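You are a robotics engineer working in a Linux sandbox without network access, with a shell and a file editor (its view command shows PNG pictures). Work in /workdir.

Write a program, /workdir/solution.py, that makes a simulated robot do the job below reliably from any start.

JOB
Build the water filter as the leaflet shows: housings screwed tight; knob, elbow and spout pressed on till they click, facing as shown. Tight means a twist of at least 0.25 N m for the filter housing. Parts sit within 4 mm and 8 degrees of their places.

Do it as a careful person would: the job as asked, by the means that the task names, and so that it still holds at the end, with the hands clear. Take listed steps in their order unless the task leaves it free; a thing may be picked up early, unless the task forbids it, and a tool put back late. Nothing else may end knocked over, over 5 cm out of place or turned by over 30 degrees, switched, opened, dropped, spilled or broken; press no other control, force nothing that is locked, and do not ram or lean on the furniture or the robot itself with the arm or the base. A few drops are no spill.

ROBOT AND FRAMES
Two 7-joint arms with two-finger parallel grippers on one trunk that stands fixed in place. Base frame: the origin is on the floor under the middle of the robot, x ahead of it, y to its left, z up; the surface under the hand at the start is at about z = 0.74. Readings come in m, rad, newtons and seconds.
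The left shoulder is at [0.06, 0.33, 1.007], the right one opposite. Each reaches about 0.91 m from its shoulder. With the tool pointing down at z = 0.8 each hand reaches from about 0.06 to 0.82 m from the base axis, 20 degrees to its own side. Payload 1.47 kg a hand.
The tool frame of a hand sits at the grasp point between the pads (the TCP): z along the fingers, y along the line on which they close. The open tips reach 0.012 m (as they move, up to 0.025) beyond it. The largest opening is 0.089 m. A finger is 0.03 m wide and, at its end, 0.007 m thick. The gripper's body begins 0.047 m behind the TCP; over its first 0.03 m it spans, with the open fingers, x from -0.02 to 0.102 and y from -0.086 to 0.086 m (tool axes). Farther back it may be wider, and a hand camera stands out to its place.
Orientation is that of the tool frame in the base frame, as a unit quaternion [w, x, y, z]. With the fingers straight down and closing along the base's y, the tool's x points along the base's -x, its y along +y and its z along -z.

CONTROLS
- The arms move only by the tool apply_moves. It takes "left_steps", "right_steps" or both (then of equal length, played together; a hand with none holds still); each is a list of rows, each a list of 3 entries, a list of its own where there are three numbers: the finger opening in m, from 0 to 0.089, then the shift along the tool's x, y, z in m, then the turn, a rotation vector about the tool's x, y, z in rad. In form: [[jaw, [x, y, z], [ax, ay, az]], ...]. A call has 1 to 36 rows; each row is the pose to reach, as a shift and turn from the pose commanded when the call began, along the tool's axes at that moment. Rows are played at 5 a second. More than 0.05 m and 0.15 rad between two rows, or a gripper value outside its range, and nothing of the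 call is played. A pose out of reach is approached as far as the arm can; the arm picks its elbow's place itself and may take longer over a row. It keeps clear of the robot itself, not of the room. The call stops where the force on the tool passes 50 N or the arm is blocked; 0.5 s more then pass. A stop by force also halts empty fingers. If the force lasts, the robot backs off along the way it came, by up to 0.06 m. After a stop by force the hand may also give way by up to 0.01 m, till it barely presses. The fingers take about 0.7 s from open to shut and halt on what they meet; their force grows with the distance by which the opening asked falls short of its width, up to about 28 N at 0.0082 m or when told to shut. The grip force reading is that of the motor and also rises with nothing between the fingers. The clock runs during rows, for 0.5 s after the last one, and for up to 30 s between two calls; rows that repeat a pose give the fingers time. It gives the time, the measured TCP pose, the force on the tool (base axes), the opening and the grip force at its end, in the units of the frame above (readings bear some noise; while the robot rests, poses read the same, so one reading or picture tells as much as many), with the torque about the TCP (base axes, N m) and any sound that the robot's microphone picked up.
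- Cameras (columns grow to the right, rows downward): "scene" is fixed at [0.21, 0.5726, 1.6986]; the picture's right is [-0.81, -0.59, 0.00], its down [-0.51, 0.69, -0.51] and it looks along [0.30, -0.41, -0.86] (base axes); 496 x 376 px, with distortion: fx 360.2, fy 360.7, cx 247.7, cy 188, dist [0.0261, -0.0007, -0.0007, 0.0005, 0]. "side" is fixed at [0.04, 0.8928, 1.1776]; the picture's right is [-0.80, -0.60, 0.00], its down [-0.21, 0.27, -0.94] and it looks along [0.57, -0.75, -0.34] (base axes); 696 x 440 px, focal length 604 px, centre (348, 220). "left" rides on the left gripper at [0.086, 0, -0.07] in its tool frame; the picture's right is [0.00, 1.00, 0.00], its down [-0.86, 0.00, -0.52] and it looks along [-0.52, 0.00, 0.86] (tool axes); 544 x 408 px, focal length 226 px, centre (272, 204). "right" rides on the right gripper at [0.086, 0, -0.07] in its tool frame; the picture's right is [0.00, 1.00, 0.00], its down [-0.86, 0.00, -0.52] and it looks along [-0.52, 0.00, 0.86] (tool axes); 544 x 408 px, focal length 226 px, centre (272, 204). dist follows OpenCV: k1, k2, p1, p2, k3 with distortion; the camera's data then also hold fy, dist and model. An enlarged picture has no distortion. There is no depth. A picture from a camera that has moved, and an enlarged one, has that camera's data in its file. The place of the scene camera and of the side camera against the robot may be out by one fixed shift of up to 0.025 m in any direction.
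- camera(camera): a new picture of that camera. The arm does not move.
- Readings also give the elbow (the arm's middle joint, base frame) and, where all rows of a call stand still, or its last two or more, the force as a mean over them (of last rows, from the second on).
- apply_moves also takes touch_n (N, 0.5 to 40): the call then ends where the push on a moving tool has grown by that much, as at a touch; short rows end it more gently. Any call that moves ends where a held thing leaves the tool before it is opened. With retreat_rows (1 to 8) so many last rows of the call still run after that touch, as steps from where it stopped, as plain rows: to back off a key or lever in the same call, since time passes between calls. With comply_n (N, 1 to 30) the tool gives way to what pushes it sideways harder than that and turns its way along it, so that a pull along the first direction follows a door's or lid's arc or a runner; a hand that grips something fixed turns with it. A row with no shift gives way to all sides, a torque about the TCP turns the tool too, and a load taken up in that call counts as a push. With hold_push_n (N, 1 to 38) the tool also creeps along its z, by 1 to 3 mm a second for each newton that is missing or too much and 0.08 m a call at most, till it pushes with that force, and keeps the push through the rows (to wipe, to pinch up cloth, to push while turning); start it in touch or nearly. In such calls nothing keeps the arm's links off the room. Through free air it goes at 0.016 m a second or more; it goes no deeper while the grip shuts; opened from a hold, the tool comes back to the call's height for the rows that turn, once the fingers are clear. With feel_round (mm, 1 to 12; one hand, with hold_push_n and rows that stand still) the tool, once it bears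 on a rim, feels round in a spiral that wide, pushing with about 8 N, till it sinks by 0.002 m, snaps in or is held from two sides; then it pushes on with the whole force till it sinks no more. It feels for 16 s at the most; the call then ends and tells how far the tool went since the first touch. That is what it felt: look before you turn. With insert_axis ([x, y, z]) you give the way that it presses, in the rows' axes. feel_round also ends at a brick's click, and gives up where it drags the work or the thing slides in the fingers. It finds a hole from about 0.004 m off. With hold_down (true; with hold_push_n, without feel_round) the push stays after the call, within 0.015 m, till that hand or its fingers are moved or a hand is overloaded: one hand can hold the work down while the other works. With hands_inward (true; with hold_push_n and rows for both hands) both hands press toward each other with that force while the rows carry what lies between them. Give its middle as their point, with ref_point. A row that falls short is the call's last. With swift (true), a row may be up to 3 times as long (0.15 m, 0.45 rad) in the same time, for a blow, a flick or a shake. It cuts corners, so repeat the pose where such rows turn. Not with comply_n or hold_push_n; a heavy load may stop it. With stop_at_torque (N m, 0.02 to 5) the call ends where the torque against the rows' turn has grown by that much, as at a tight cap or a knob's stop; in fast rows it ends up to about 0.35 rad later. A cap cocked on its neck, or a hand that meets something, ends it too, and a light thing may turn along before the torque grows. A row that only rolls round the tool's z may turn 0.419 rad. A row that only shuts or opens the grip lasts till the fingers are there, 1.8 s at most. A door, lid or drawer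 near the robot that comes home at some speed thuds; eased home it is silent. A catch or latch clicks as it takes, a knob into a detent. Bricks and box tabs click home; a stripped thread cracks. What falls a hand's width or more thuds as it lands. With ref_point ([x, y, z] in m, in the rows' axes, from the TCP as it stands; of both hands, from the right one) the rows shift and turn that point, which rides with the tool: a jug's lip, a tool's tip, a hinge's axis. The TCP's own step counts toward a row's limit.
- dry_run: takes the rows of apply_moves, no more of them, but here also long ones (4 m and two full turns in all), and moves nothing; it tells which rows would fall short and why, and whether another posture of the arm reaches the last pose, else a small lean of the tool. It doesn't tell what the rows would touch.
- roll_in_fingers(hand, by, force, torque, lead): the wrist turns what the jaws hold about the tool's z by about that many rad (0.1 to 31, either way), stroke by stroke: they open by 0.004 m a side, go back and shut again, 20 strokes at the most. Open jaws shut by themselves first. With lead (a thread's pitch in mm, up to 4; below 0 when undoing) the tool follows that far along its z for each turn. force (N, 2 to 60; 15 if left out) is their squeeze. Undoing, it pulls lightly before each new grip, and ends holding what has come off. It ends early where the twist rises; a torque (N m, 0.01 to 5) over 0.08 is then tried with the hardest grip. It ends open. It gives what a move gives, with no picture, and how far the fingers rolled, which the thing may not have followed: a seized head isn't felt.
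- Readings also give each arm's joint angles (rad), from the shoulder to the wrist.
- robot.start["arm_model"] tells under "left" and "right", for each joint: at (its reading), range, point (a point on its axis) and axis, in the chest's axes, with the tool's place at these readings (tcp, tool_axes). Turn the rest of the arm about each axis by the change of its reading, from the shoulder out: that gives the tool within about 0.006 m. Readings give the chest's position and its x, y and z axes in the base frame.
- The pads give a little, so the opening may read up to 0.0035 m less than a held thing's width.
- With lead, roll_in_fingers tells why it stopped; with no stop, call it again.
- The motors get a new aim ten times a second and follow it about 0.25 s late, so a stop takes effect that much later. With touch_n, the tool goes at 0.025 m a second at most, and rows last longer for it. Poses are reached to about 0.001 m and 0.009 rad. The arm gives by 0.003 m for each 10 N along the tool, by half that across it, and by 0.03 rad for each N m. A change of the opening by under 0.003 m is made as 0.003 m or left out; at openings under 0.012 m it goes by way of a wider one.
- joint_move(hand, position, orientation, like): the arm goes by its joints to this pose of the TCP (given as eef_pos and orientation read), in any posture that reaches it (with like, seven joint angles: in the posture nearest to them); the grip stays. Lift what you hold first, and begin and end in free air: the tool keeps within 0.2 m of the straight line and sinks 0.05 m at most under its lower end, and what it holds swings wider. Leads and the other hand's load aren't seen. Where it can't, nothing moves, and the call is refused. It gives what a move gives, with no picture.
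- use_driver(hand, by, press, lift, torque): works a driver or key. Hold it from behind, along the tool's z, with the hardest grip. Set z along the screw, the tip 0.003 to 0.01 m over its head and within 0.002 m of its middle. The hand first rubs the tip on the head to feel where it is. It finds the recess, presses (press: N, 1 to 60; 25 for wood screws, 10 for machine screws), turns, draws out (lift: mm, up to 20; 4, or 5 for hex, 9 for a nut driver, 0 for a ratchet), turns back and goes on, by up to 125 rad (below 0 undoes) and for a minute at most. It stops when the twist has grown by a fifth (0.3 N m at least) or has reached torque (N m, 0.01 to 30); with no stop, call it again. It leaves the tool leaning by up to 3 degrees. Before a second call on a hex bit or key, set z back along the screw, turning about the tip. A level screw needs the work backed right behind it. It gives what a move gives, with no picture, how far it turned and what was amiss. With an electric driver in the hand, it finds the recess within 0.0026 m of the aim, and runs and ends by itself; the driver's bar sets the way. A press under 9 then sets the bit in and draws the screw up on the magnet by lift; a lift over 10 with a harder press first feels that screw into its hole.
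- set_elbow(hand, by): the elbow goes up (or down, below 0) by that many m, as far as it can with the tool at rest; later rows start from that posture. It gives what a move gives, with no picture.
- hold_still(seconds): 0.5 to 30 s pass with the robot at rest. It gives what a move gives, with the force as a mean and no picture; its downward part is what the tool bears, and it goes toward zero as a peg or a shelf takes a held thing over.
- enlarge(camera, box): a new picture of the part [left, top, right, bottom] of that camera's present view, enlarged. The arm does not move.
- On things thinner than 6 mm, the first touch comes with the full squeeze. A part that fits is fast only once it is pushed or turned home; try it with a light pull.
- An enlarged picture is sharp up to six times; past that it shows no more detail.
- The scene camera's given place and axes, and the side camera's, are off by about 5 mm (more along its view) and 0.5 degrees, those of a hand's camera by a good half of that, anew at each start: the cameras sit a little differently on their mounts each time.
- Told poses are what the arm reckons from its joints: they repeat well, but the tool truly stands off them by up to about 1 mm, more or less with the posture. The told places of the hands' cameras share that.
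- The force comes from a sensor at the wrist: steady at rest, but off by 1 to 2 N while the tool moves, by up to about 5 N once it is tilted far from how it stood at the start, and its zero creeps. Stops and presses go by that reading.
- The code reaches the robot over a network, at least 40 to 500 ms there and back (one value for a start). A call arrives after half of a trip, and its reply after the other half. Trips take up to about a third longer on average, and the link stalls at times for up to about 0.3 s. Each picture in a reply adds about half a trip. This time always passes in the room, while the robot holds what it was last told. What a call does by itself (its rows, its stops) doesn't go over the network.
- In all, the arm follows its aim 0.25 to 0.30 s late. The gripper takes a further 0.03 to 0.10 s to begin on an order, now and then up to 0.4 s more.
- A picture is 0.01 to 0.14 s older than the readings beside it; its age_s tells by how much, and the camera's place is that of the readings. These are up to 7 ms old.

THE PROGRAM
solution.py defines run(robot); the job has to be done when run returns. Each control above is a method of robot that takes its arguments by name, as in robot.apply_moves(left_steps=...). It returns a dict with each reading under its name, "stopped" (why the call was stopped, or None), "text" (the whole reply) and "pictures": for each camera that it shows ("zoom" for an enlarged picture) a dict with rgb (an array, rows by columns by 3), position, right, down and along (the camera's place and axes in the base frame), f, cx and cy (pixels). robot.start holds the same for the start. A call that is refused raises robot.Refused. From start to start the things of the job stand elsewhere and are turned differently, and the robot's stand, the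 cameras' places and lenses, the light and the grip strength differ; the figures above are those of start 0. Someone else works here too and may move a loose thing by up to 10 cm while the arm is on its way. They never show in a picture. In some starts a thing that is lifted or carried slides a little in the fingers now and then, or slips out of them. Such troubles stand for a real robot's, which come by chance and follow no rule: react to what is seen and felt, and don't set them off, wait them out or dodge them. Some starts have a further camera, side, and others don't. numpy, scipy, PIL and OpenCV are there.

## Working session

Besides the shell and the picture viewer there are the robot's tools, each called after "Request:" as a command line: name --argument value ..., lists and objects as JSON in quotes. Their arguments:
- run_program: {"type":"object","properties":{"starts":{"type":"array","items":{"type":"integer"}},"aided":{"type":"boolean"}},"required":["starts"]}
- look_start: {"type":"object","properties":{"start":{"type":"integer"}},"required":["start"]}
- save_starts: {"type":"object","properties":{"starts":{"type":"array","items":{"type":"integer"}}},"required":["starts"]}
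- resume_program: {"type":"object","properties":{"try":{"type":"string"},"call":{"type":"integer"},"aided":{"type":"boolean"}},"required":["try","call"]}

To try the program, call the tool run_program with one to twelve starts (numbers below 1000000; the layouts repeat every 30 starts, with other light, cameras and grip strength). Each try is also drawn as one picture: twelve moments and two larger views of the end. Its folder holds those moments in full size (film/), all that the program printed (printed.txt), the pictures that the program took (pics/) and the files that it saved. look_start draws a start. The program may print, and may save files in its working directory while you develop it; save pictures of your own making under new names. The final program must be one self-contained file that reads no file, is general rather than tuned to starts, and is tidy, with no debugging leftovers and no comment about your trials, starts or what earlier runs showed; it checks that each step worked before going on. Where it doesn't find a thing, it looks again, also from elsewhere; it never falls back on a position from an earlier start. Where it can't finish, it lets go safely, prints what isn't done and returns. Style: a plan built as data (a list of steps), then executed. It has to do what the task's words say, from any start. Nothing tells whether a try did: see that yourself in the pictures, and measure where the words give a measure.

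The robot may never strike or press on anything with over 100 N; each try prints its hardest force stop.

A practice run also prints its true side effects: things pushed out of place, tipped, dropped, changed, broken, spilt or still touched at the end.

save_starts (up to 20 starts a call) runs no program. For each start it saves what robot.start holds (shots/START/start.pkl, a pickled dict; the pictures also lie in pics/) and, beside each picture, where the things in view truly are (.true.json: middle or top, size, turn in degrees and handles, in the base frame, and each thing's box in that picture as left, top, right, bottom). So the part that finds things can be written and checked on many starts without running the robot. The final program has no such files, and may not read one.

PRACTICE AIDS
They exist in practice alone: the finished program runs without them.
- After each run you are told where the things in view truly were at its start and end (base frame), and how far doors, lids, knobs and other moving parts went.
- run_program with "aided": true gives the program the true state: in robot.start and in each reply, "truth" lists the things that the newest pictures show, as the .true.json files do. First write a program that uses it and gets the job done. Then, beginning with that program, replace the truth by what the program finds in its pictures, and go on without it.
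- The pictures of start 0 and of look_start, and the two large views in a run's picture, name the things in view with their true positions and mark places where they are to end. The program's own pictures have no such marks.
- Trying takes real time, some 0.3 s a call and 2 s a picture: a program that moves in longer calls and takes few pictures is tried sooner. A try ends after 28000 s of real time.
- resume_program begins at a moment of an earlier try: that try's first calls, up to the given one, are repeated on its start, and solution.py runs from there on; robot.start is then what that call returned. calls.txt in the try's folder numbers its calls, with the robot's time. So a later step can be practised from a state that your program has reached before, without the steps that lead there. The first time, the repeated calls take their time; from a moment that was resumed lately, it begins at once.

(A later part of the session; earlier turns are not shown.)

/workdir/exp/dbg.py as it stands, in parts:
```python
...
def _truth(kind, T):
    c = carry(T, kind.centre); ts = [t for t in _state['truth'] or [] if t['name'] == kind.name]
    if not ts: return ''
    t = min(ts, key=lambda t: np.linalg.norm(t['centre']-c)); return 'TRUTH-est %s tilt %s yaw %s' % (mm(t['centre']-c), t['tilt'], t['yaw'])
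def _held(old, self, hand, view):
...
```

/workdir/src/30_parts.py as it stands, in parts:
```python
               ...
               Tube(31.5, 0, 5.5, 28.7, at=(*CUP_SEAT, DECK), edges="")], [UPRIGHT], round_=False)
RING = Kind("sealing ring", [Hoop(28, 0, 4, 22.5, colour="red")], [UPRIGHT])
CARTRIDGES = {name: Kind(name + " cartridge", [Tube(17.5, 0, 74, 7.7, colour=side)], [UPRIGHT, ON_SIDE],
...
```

```bash
cd /workdir && for n in 0 1 2 4 5 7; do echo == $n; grep -e RING -e 'touch' -e 'LOWERED' -e SHORT -e 'held v' -e PRINT runs/016_start$n/log.txt | grep -v '  \. ' | cut -c1-150 | sed 's/TRUTH-est/T/; s/sealing ring//; s/stopped in row.*asked//; s/^\[\([0-9]*\) [0-9]*s\]/\1/; s/  */ /g'; grep PULL runs/016_start$n/log.txt | awk '{printf "%s%s:%s ", $4, $5, $NF=="]"?$(NF-1):$NF} END{print ""}'; done
```

```text
== 0
63 held v20 True moved [ 2. -0.3 -6. ] [-0.3 -1.3 -0.1] T [-0.9 -0.5 -3.5] tilt 8 yaw -29.0
66 LOWERED True [0.7 0.2 9. ]
69 RING off0.0 v21 sup 0.97 [-0.2 -0.1] truth [-0.4 0.2 2. ] 0
83 held v23 True moved [ 1. 0.1 -2. ] [ 0.2 -0.5 0.1] T [-0.5 -0.1 -0.4] tilt 2 yaw -137.0
88 LOWERED True [0.2 1.1 4.4]
91 RING off2.0 v24 sup 0.35 [0.1 0.4] truth [-1.5 1.2 12. ] 21
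97 spread touch ; the commanded pose now lies on the row's 
102 RING spread v25 sup 0.38 [-0.1 -0.6] truth [-0.5 0.2 11. ] 17
106 smooth touch ; the commanded pose now lies on the row's
108 RING smooth v26 sup 0.63 [-0.9 -0.6] truth [-0.5 0.2 10. ] 14
118 PRINT the did not come between the fingers
279 held v39 spout True moved [-0.8 0.6 1. ] [ 0. 3.8 -0.9] 
283 LOWERED spout True [ 2.2 -1.3 0.3]
293 PRINT clicked True
plain1:-0.6] plain12:-0.5] twist32:-1.1] rock16:-0.7] shake16:-1.6] plain1:-0.6] plain12:-1. twist32:-0.8] rock16:-0.9] shake16:-0.7] final[:-0.8] 
== 1
61 held v20 True moved [ 0.2 -0.3 -0. ] [ 0.1 -0.3 -0. ] T [-0.9 -0.3 0.1] tilt 0 yaw -44.0
64 LOWERED True [-0.8 -0.4 2.5]
67 RING off0.0 v21 sup 0.52 [-0.2 -0.6] truth [-1.1 0.5 10. ] 14
73 spread touch ; the commanded pose now lies on the row's l
78 RING spread v22 sup 0.62 [1.1 1. ] truth [-1.1 0.5 10. ] 14
81 smooth touch ; the commanded pose now lies on the row's l
83 RING smooth v23 sup 0.57 [0.1 0.7] truth [-1.1 0.5 10. ] 14
90 SHORT [-3.5 2.5 0.9] [ 0.26 0.99 0.29 1.21 -0.35 0.63 0.12] time: 177.9 left_eef_pos: [0.3302, 0.5201, 1.0502] left_orientation: [0.0
91 SHORT [-2.4 3.2 1.3] [ 0.26 1. 0.29 1.21 -0.35 0.63 0.12] time: 179.5 left_eef_pos: [0.3301, 0.5201, 1.0503] left_orientation: [0.0
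98 held v25 True moved [-0.8 0.4 -1.3] [-1.5 -4. -0.3] T [-0.6 0.8 1.3] tilt 5 yaw -91.0
103 LOWERED True [ 0.8 -1. 0.9]
106 RING off2.0 v26 sup 0.63 [ 0.1 -0.5] truth [-0.1 0.5 11. ] 19
112 spread touch ; the commanded pose now lies on the row's
117 RING spread v27 sup 1.00 [-1. 0.4] truth [-2.1 1.5 2. ] 0
129 held v29 True moved [-1.2 -0.3 -0.6] [ 1. -0.8 0.2] T [0. 0.7 1.4] tilt 4 yaw -45.0
134 LOWERED True [ 0.4 -0.4 2.3]
137 RING off3.5 v30 sup 0.42 [-0. -0.4] truth [-2. -0.5 12. ] 22
143 spread touch ; the commanded pose now lies on the row's
148 RING spread v31 sup 0.70 [-0.7 0.8] truth [-1. -0.5 11. ] 18
151 smooth touch ; the commanded pose now lies on the row's
153 RING smooth v32 sup 0.45 [-0.8 0.7] truth [-1. 0.5 10. ] 14
238 SHORT [3.4 4. 0.5] [-0.51 1.31 0.69 0.29 0.06 2.13 1.06] time: 441.8 left_eef_pos: [0.33, 0.5203, 1.0503] left_orientation: [0.002, 
248 SHORT [ 5.7 -8.2 20.5] [-0.54 1.26 0.7 0.47 0.03 2.05 1.02] time: 463.5 left_eef_pos: [0.3301, 0.5202, 1.0503] left_orientation: [0.
249 SHORT [ 6.6 -7.6 19.5] [-0.56 1.24 0.71 0.52 0.03 2.03 1.01] time: 465.1 left_eef_pos: [0.3302, 0.5201, 1.0502] left_orientation: [0.
259 SHORT [-3. -2.4 5.1] [-0.41 1.37 0.61 0.42 -0.03 2.07 0.8 ] time: 485.9 left_eef_pos: [0.3302, 0.5202, 1.0502] left_orientation: [0.
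264 SHORT [ 4.2 -3.6 1. ] [-1.88 1.52 2.4 2.16 -0.98 2.19 -0.72] time: 498.7 left_eef_pos: [0.3302, 0.5201, 1.0503] left_orientation: [0.
269 SHORT [ 1.2 -4.2 -0.1] [-0.49 1.25 0.47 0.36 0.25 2.11 1. ] time: 510.8 left_eef_pos: [0.3302, 0.5201, 1.0502] left_orientation: [0.
307 held v44 spout True moved [-6.4 -0. 7.7] [ 0. -2.1 -0.2] 
313 LOWERED spout True [ 2.8 -1.1 -1.5]
plain1:-0.8] plain12:-0.9] twist32:-1. rock16:-0.6] shake16:-1.9] plain1:-0.8] plain12:-1. twist32:-0.5] rock16:-1.9] shake16:-1.2] final[-0.3:-0.5] 
== 2
68 held v24 True moved [-0.3 0.2 -0.5] [-0.9 -0.8 -0.2] T [0.6 1.4 0.2] tilt 3 yaw -45.0
71 LOWERED True [-0. -0.5 2.5]
74 RING off0.0 v25 sup 0.94 [0.1 0.2] truth [-0.1 1.3 2. ] 0
89 held v27 True moved [-0.4 0.3 -0.7] [-1.1 -1.5 -0.2] T [0.1 0.3 0.6] tilt 1 yaw -29.0
93 LOWERED True [ 0.7 -1.7 0.1]
96 RING off2.0 v28 sup 0.87 [-0.4 1.4] truth [0.2 2.3 2. ] 0
109 held v30 True moved [-0.7 -0.4 -1.1] [ 1. -4.3 0.2] T [ 0.6 0.2 -0.6] tilt 4 yaw -88.0
114 LOWERED True [-0.1 -0.1 3.7]
117 RING off3.5 v31 sup 0.36 [-0.4 -0. ] truth [-2.6 2.3 12. ] 21
123 spread touch ; the commanded pose now lies on the row's 
128 RING spread v32 sup 1.00 [ 0.8 -0.6] truth [1.4 0.3 2. ] 0
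165 SHORT [-2.5 -1.4 11.4] [-0.13 1.39 0.32 0.42 0.46 1.75 1.12] time: 296.2 left_eef_pos: [0.3287, 0.5182, 1.0496] left_orientation: [-0
236 SHORT [-3. -0.9 5.4] [-0.18 1.41 0.57 0.39 0.22 1.78 1.15] time: 418.5 left_eef_pos: [0.3293, 0.5187, 1.0496] left_orientation: [-0
279 SHORT [-4.3 -2.1 15.2] [-0.18 1.4 0.54 0.44 0.25 1.76 1.15] time: 492.0 left_eef_pos: [0.3289, 0.5191, 1.0497] left_orientation: [-0
280 PRINT bound
plain1:-1.1] plain12:-0.6] twist32:-0.6] rock16:-0.9] shake16:-0.7] plain1:-0.4] plain12:-0.6] twist32:-1.1] rock16:-0.6] shake16:-0.4] final[-1.3:-2.1] 
== 4
63 held v20 True moved [-0.3 0.2 -0.8] [ 1.9 0.3 -0. ] T [-0.3 1.1 0.1] tilt 3 yaw -133.0
67 LOWERED True [-0.2 -0.2 0.4]
70 RING off0.0 v21 sup 0.95 [1. 0.2] truth [1.6 0.7 2. ] 0
82 held v23 True moved [-1. -0.2 -0.3] [ 0.5 -0.4 0. ] T [0.5 0.4 0.7] tilt 1 yaw -88.0
85 LOWERED True [ 0.1 -0.5 2. ]
88 RING off2.0 v24 sup 0.87 [1. 0.6] truth [1.4 0.7 2. ] 0
100 held v26 True moved [-0.5 -0.2 -0.4] [ 0.4 -1.6 0. ] T [-0.1 0.9 1.2] tilt 1 yaw -148.0
105 LOWERED True [ 0.8 -0.1 1.7]
108 RING off3.5 v27 sup 0.99 [-1.3 -0.4] truth [-0.7 0.7 2. ] 0
265 held v39 spout True moved [-2.6 -0.6 0.7] [0. 2.5 0.4] 
269 LOWERED spout True [0.3 0.6 0.8]
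280 PRINT clicked True
plain1:-1. plain12:-0.9] twist32:-1.1] rock16:-0.6] shake16:-1.3] plain1:-1. plain12:-0.8] twist32:-0.6] rock16:-1.3] shake16:-0.9] final[-0.1:-0.8] 
== 5
63 held v20 True moved [-0.5 -0.2 -0.2] [-0.4 -0. 0. ] T [0.7 1.2 0.2] tilt 1 yaw 180.0
67 LOWERED True [-0.2 1. -0.2]
70 RING off0.0 v21 sup 0.99 [ 1.1 -0.1] truth [1.4 1.5 2. ] 0
84 held v23 True moved [ 0.4 -0.2 -0.2] [-0.6 0.4 -0. ] T [0.9 0.7 0.1] tilt 0 yaw 136.0
87 LOWERED True [ 0.1 0.4 -0.4]
90 RING off2.0 v24 sup 0.42 [-0.2 -0.6] truth [ 1.4 0.5 12. ] 21
97 spread touch ; the commanded pose now lies on the row's l
102 RING spread v25 sup 0.48 [-0.5 -0.4] truth [ 1.4 0.5 12. ] 21
105 smooth touch ; the commanded pose now lies on the row's 
107 RING smooth v26 sup 0.71 [-0.5 -0.5] truth [ 1.4 0.5 11. ] 18
118 held v28 True moved [-10.5 0.4 6.5] [ 0.2 -10.4 0. ] T [ 0.8 -1.4 6.7] tilt 14 yaw -178.0
123 LOWERED True [-0. -0.6 -9. ]
126 RING off3.5 v29 sup 0.94 [ 1. -0.8] truth [ 1.3 -0.5 2. ] 0
plain1:-0.8] plain12:-1. twist32:-0.7] rock16:-0.7] shake16:-0.7] plain1:-0.6] plain12:-0.9] twist32:-1. rock16:-1.2] shake16:-0.5] 
== 7
63 held v20 True moved [-0.9 -0. -0.3] [-0.7 -0.3 0. ] T [ 0.1 -0.1 0.3] tilt 0 yaw -179.0
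68 LOWERED True [-0. -0.2 0.4]
71 RING off0.0 v21 sup 0.98 [-0.7 1.9] truth [-0.8 2. 2. ] 0
86 held v23 True moved [ 0.8 0. -1.4] [ 3.4 -0.2 0. ] T [-0.8 0.9 0.7] tilt 5 yaw -169.0
91 LOWERED True [-0.6 -0.3 1.7]
94 RING off2.0 v24 sup 0.59 [-0.5 0.4] truth [-1.7 -0. 11. ] 20
99 spread touch ; the commanded pose now lies on the row's 
104 RING spread v25 sup 0.36 [-0. 0.9] truth [-0.7 1. 10. ] 18
109 smooth touch ; the commanded pose now lies on the row's
111 RING smooth v26 sup 0.90 [0.5 0.8] truth [0.3 1. 2. ] 0
112 SHORT [-2. 1.3 3.5] [-0.92 -0.52 0.24 2.28 0.12 1.37 -1.97] time: 207.4 left_eef_pos: [0.33, 0.5199, 1.0499] left_orientation: [0.00
124 held v28 True moved [-0.1 0.3 -0.8] [-1.2 -2.1 -0.3] T [-0.7 0.9 -0.1] tilt 3 yaw -13.0
129 LOWERED True [ 1.1 -1.2 0.5]
132 RING off3.5 v29 sup 0.45 [0.7 0. ] truth [ 1.5 2. 12. ] 22
139 spread touch ; the commanded pose now lies on the row's 
144 RING spread v30 sup 0.42 [-0.1 0.1] truth [ 0.5 1. 12. ] 20
151 smooth touch ; the commanded pose now lies on the row's 
153 RING smooth v31 sup 0.38 [-0.7 0.6] truth [ 0.5 1. 11. ] 16
181 SHORT [-0.6 1.1 -4.2] [-0.58 0.74 0.41 1.61 0.66 1.11 1. ] time: 327.1 left_eef_pos: [0.3318, 0.519, 1.05] left_orientation: [0.0, 
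208 SHORT [ -1.6 1.3 -10.7] [-0.6 0.73 0.43 1.63 0.68 1.1 1. ] time: 379.0 left_eef_pos: [0.3318, 0.519, 1.05] left_orientation: [0.
209 SHORT [ 1.2 -2.2 10.6] [-0.66 0.61 0.4 1.54 0.65 1.32 1.09] time: 382.1 left_eef_pos: [0.3318, 0.519, 1.05] left_orientation: [0.0, 
310 held v43 spout True moved [-0.5 0.5 0.8] [ 0. 3.3 -0.7] 
315 LOWERED spout True [ 2.6 -3.3 0.5]
324 PRINT clicked True
plain1:-0.7] plain12:-0.7] twist32:-0.9] rock16:0.1] shake16:-0.7] plain1:-0.7] plain12:-0.6] twist32:-0.5] rock16:-0.7] shake16:-0.6] final[-0.4:-0.8] 
```

```bash
cd /workdir; ls; wc -l src/*
```

```text
exp
pics
runs
shots
solution.py
src
start0
tools
   27 src/00_head.py
  199 src/10_geometry.py
   30 src/20_hand_model.py
  101 src/30_parts.py
  248 src/40_vision.py
  154 src/45_finding.py
  119 src/47_scene.py
  181 src/50_motion.py
  212 src/60_planning.py
  225 src/70_handling.py
  141 src/80_steps.py
 1637 total
```

```bash
cd /workdir; cat src/70_handling.py src/80_steps.py
```

```text
# ---------------------------------------------------------------- looking, taking and putting

SURVEY = [(0.50, 0.03, -0.08), (0.62, 0.16, 0.05), (0.52, 0.32, -0.1), (0.68, 0.47, 0.02), (0.52, 0.52, -0.03)]
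SECOND_SURVEY = [(0.40, 0.10, 0.03), (0.74, 0.18, -0.05), (0.42, 0.42, 0.06), (0.76, 0.40, -0.12)]
HOVER = 0.025


def hover_over(thing, T):
    return drawn_back(T, np.clip(thing.cloud[:, 2].max() + 0.045 - T[2, 3], 0.07, 0.1))


class Worker:
    """The two hands and what they know of the table."""

    def __init__(self, robot):
        self.scene, self.lost = Scene(), []
        self.hands = [Hand(robot, "left"), Hand(robot, "right")]

    # -- getting about

    def travel(self, hand, goal, jaw=None):
        """Go to a pose through free air, with the other hand out of the way."""
        for other in self.hands:
            if other is not hand or (abs(hand.joints[2]) > 0.8 and not hand.held):
                self.park(other)
        self.fly(hand, goal, jaw)

    def fly(self, hand, goal, jaw=None):
        poses = Room(self.scene, [hand.held]).path(hand, goal, max(jaw or 0, hand.opening))
        hand.jaw = jaw or hand.jaw
        stopped = hand.play(poses)
        self.check_hold(hand)
        if stopped:
            raise Trouble(f"the {hand.side} hand was stopped on its way")

    def park(self, hand):
        if distance(hand.pose, hand.home) > 0.01:
            self.fly(hand, hand.home)
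        if abs(hand.joints[2]) > 0.3:
            hand.raise_elbow()

    def miss(self, thing, why):
        """Note that a thing has to be looked for, and give up this try."""
        thing.built_in = False
        self.lost.append(thing)
        raise Trouble(f"the {thing.kind.name} {why}")

    def check_hold(self, hand):
        if hand.held and hand.opening < 2.5 * MM:
            thing, hand.held = hand.held, None
            hand.set_jaw(0.02)
            self.miss(thing, "slipped out of the fingers")

    # -- looking

    def overview(self, hand, places, height=0.41):
        views = []
        for x, y, ahead in places:
            self.travel(hand, hand.viewpoint(np.array([x, y * hand.sign, TABLE]), height, 90 * DEG, ahead * X), WIDEST)
            views.append(hand.wide_view())
        return views

    def calibrate(self, hand, base):
        """Find how the hand's camera sits; gives the base's pose as this hand sees it."""
        middle, views = carry(base.pose, (-0.03, -0.02, DECK * MM)), []
        for turned, aside in ((50, -0.06 * X), (150, 0.05 * hand.sign * Y), (250, -0.06 * X + 0.1 * hand.sign * Y)):
            self.travel(hand, hand.viewpoint(middle, 0.26, turned * DEG, aside), 0.056)
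            hand.play([hand.aim])
            views.append(hand.picture((108, 24, 436, 270)))
        self.travel(hand, hand.viewpoint(np.array([0.5, 0.35 * hand.sign, TABLE]), 0.3, 180 * DEG), 0.056)
        seen, support = calibrate(hand, base.pose, views, hand.picture((172, 215, 372, 365)))
        if support < CLEAR:
            raise Trouble(f"the {hand.side} camera does not show the base clearly")
        return frame((*seen[:2, 3], TABLE), Z, seen[:3, 0])

    def survey(self):
        """Find everything on the table, and how the cameras sit on the hands."""
        self.scene, views = Scene(), []
        for hand in self.hands:
            views += self.overview(hand, SURVEY)
            hand.wood = wood_tone(views[-len(SURVEY):])
        base = Thing(BASE, np.eye(4))
        if self.scene.search([base], views, rests=[shift(z=TABLE)], yaws=FACING):
            raise Trouble("the base was not found")
        left, right = self.hands
        base.pose = self.calibrate(right, base)
        left.correct_by(pose((base.pose - self.calibrate(left, base))[:3, 3]))
        for hand in self.hands:
            if self.scene.take_stock(views):
                views += self.overview(hand, SECOND_SURVEY, 0.33)
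        self.scene.take_stock(views)
        self.scene.note_clutter(views)

    def find_again(self, thing):
        """Look for a thing, first round the place where it was and then all over the table."""
        x, y, _ = thing.middle
        hands = sorted(self.hands, key=lambda hand: -hand.sign * y)
        near = [(x + dx, abs(y) + dy, ahead) for dx, dy, ahead in ((-0.04, 0.04, -0.07), (0.03, -0.04, 0.05))]
        views = []
        for hand, places, height in [(hands[0], near, 0.33), *product(hands, [SURVEY], [0.41]),
                                     *product(hands, [SECOND_SURVEY], [0.33])]:
            views += self.overview(hand, places, height)
            if not self.scene.search([thing], views):
                return
        self.scene.things = [other for other in self.scene.things if other is not thing]
        raise Trouble(f"the {thing.kind.name} was not found")

    def sight(self, thing, view, span):
        """Correct a resting thing's pose from a close picture; gives whether it was seen."""
        screens = self.scene.screens([thing])
        spin = 0 if thing.kind.round and abs(thing.pose[2, 2]) > 0.99 else 8
        T, support = locate(thing.kind, thing.pose, [view], (span, span, 0, 0, 0, spin), screens)
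        score = support * np.sqrt(colour_fit(thing.kind, T, [view], screens))
        if score > SEEN:
            thing.pose = T
        return score > SEEN

    def sight_held(self, hand, view):
        """Correct the pose in which the hand holds its thing; gives whether it was seen.

        A slide along the fingers is hard to tell from the picture, so it needs a clearly better fit.
        """
        kind, T = hand.held.kind, view.tool @ hand.hold
        pads = view.tool @ shift(z=tip_reach(hand.opening) - 0.01)
        sway, spin = 3 if kind is RING else 1, 0.7 if kind.round else 3
        slid = locate(kind, T, [view], (10, 0, 10, 0, 10, 0), pivot=pads)[0]
        slid, slid_support = fit(kind, slid, [view], (3, sway, 3, 0.7, 3, spin), pivot=pads)
        T, support = fit(kind, T, [view], (3, sway, 0, 0.7, 3, spin), (3, 2, 1.2, 0.7), pivot=pads)
        if slid_support > support + 0.08:
            T, support = slid, slid_support
        if support > CLEAR:
            hand.hold, hand.held.pose = inverse(view.tool) @ T, T
        return support > CLEAR

    # -- taking and putting

    def take(self, move):
        hand, thing = move.hand, move.thing
        self.travel(hand, hover_over(thing, thing.pose @ move.hold), move.grip.opening)
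        hand.play([hand.aim])
        if not self.sight(thing, hand.view_of(thing.cloud, 0.02), 6):
            self.miss(thing, "is not where it was")
        grip = thing.pose @ move.hold
        hand.go(hover_over(thing, grip))
        if hand.go(drawn_back(grip, 4 * MM), 0.02, touch_n=6):
            hand.shunned.append(grip)
            self.miss(thing, "was in the fingers' way")
        hand.go_exactly(grip, touch_n=6)
        hand.set_jaw(0)
        least = 3 * MM if thing.kind is RING else move.grip.width - 3.5 * MM
        if not least < hand.opening < move.grip.width + 3.5 * MM:
            hand.set_jaw(move.grip.opening)
            hand.shunned.append(grip)
            self.miss(thing, "did not come between the fingers")
        hand.hold = inverse(hand.pose) @ thing.pose
        hand.hold[1, 3] = inverse(move.hold)[1, 3]
        hand.held, hand.grip = thing, move.grip
        self.lift(hand)

    def lift(self, hand):
        hand.go(raised(hand.aim, 0.035), 0.012)
        self.check_hold(hand)

    def line_up(self, hand, target):
        """Hover over the target and look at it and at the held thing; gives the target's pose as seen."""
        thing, mate = hand.held, target.mate
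        self.travel(hand, raised(target.pose @ inverse(hand.hold), target.depth + HOVER))
        hand.play([hand.aim])
        self.check_hold(hand)
        view = hand.view_of(np.vstack([thing.cloud, carry(target.pose, thing.kind.cloud)]), 0.02)
        if not self.sight_held(hand, view):
            raise Trouble(f"the {thing.kind.name} has turned in the fingers")
        if mate is None or mate.kind is BASE:
            return target.pose
        T, support = locate(mate.kind, mate.pose, [view], (3, 3, 0, 0, 0, 0), self.scene.screens([mate]))
        if support < SEEN:
            self.miss(mate, "is not in its place")
        return pose(0.6 * (T - mate.pose)[:3, 3]) @ target.pose

    def lower(self, hand, T, depth):
        """Lower the held thing till it bears; if that is on a rim, feel for the way in."""
        hand.go_exactly(raised(T, depth + HOVER))
        hand.clicked = False
        touched = (hand.go(raised(T, depth + 5 * MM), 0.005, rest=3, touch_n=4)
                   or hand.go(raised(T, -10 * MM), 0.0015, touch_n=3))
        self.check_hold(hand)
        if touched and depth and hand.pose[2, 3] - T[2, 3] > min(depth / 2, 5 * MM):
            hand.play([hand.aim] * 2, hold_push_n=8, feel_round=4, insert_axis=(-hand.aim[2, :3]).tolist())
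            self.check_hold(hand)
        return touched and hand.pose[2, 3] - T[2, 3] < max(depth - 3 * MM, 4 * MM if depth else 12 * MM)

    def put(self, hand, target):
        """Bring the held thing to rest at the target, still in the fingers."""
        for _ in range(3):
            if self.lower(hand, self.line_up(hand, target) @ inverse(hand.hold), target.depth):
                return
            hand.go(raised(hand.aim, target.depth + HOVER), 0.012)
        raise Trouble(f"the {hand.held.kind.name} does not go in")

    def let_go(self, hand, lands=None):
        thing, hand.held = hand.held, None
        hand.set_jaw(hand.grip.loose)
        thing.pose = thing.pose if lands is None else lands
        hand.go(hover_over(thing, hand.aim), 0.015)

    def put_away(self, hand):
        """Set the held thing down on a clear spot, as it hangs in the fingers."""
        thing = hand.held
        way = next(free_spots(self.scene, thing, 1))[:3, 3] - (*thing.middle[:2], thing.cloud[:, 2].min())
        T = pose(way) @ hand.aim
        self.travel(hand, raised(T, 0.05))
        hand.go(raised(T, -0.03), 0.003, touch_n=4)
        self.let_go(hand)
        self.lost.append(thing)

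    def recover(self):
        """After a try that failed: get the hands free, and find what went astray."""
        for hand in sorted(self.hands, key=lambda hand: hand.pose[2, 3]):
            hand.go(raised(hand.aim, np.clip(0.9 - hand.aim[2, 3], 0, 0.08)), 0.02)
            if hand.held:
                self.put_away(hand)
        while self.lost:
            self.find_again(self.lost.pop())


# ---------------------------------------------------------------- making the parts fast

PRESS_LIMIT = 32
TIGHT, THREAD_LEAD = 0.35, 4


def lay_in(worker, hand, seat):
    worker.let_go(hand, seat)


def press(hand, give):
    """Push straight down, harder and harder, till it clicks or the tool has sunk by give (m)."""
    top, before = hand.pose[2, 3], hand.force[2]
    while not hand.clicked and hand.force[2] - before < PRESS_LIMIT and top - hand.pose[2, 3] < give:
        if top - hand.aim[2, 3] > give + 0.015 or hand.go(raised(hand.aim, -1.2 * MM)):
            break
    hand.go(raised(hand.aim, hand.pose[2, 3] - hand.aim[2, 3]), 0.005)


def press_with_fingertips(worker, hand, thing):
    top = carry(thing.pose, (0, 0, thing.kind.height + tip_reach(0)))
    room = Room(worker.scene)
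    T = min((tool_pose(top, yaw * DEG) for yaw in YAWS),
            key=lambda T: hand.strain(T) + room.crowding(raised(T, 0.004), 0))
    hand.set_jaw(0)
    worker.travel(hand, raised(T, HOVER))
    hand.go_exactly(raised(T, 0.008))
    hand.go(raised(T, -0.006), 0.0015, touch_n=3)
    press(hand, 0.005)
    hand.go(hover_over(thing, T), 0.015)


def click_in(worker, hand, seat):
    """Press a part home in the grip; one that slides in the fingers first is pressed on its top."""
    thing = hand.held
    press(hand, 0.012 if thing.kind is SPOUT else 0.006)
    worker.let_go(hand, seat)
    if not hand.clicked and thing.kind is not SPOUT:
        press_with_fingertips(worker, hand, thing)
    if not hand.clicked:
        raise Trouble(f"the {thing.kind.name} did not click")


def screw_on(worker, hand, seat):
    """Turn a housing down its thread till it is tight; one that binds early is turned back."""
    thing, hand.held = hand.held, None
    hand.set_jaw(hand.grip.loose)
    hand.go_exactly(frame((*thing.pose[:2, 3], hand.pose[2, 3]), -Z, hand.pose[:3, 0]))
    rolled, tight = 0.0, False
    for _ in range(3):
        if not tight:
            more, tight = hand.roll(11, TIGHT, THREAD_LEAD)
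            rolled += more
    if tight and rolled > 10:
        thing.pose = seat
    elif tight:
        hand.roll(-rolled - 1, 2 * TIGHT, -THREAD_LEAD)
    hand.set_jaw(hand.grip.loose)
    hand.go(hover_over(thing, hand.aim), 0.015)
    if thing.pose is not seat:
        raise Trouble("the housing did not take its thread")


# ---------------------------------------------------------------- the plan

Step = namedtuple("Step", "words kind mate seat short depth fix")


def on_deck(at, height=0.0):
    return shift(at[0] * MM, at[1] * MM, (DECK + height) * MM)


STAGES = list(zip(("left", "middle", "right"), NECKS, CARTRIDGES.values()))

# seat: where the part ends, on its mate. short: how far above the seat (mm) it first comes
# to rest in the fingers. depth: how far (mm) it has gone into or over its mate by then.
PLAN = [
    *(Step(f"ring round the {side} neck", RING, BASE, on_deck(at), 16, 0, lay_in)
      for side, at, _ in STAGES),
    *(Step(f"{cartridge.name} into the {side} neck", cartridge, BASE, on_deck(at), 0, 17, lay_in)
      for side, at, cartridge in STAGES),
    *(Step(f"plug into the {cartridge.name}", PLUG, cartridge, shift(z=66 * MM), 0, 8, lay_in)
      for _, _, cartridge in STAGES),
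    *(Step(f"housing screwed onto the {side} neck", HOUSING, BASE, on_deck(at, 4), 11, 69, screw_on)
      for side, at, _ in STAGES),
    Step("knob pressed onto the valve", KNOB, BASE, on_deck(VALVE, 4.5), 1.3, 11, click_in),
    Step("elbow pressed into the inlet", ELBOW, BASE, on_deck(INLET, 2), 1.3, 16, click_in),
    Step("cup into its seat", CUP, BASE, on_deck(CUP_SEAT), 0, 5, lay_in),
    Step("grate onto the cup", GRATE, CUP, shift(z=15 * MM), 0, 5, lay_in),
    Step("spout pressed into the outlet", SPOUT, BASE, on_deck(OUTLET, 14), 1.3, 14, click_in),
]
TRIES = 7


def build_in(worker, step):
    """Fetch a part, fit it and check that it sits in its place; gives the part."""
    scene = worker.scene
    mate = scene.every(step.mate)[0]
    if all(thing.built_in for thing in scene.every(step.kind)):
        worker.find_again(Thing(step.kind, mate.pose))
    target = Target(raised(mate.pose @ step.seat, step.short * MM), step.kind.round, mate, step.depth * MM,
                    upright_tool=step.fix is screw_on)
    route = min((find_route(worker.hands, thing, target, scene)
                 for thing in scene.every(step.kind) if not thing.built_in), key=route_cost)
    if not route:
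        raise Trouble(f"no hand can take the {step.kind.name} there")
    for move in route:
        worker.take(move)
        worker.put(move.hand, move.target)
        if move is not route[-1]:
            worker.let_go(move.hand, move.target.pose)
    hand, thing, seat = move.hand, move.thing, raised(move.target.pose, -step.short * MM)
    step.fix(worker, hand, seat)
    if (not worker.sight(thing, hand.view_of(thing.cloud, 0.02), 5) or distance(thing.pose, seat) > 4 * MM
            or np.linalg.norm(rotation_vector(thing.pose, seat)) > 6 * DEG):
        worker.miss(thing, "does not sit in its place")
    thing.built_in = True
    return thing


def run(robot):
    worker, parts = Worker(robot), {}
    worker.survey()
    tries = dict.fromkeys((step.words for step in PLAN), TRIES)
    while True:
        left = [step for step in PLAN if not (step.words in parts and parts[step.words].built_in)]
        if not left or not tries[left[0].words]:
            break
        step = left[0]
        tries[step.words] -= 1
        try:
            worker.recover()
            parts[step.words] = build_in(worker, step)
        except (Trouble, robot.Refused) as trouble:
            print(f"{step.words}: {trouble}")
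    worker.recover()
    for hand in worker.hands:
        worker.park(hand)
    print("Not done: " + "; ".join(step.words for step in left) if left else "The water filter is built.")
```

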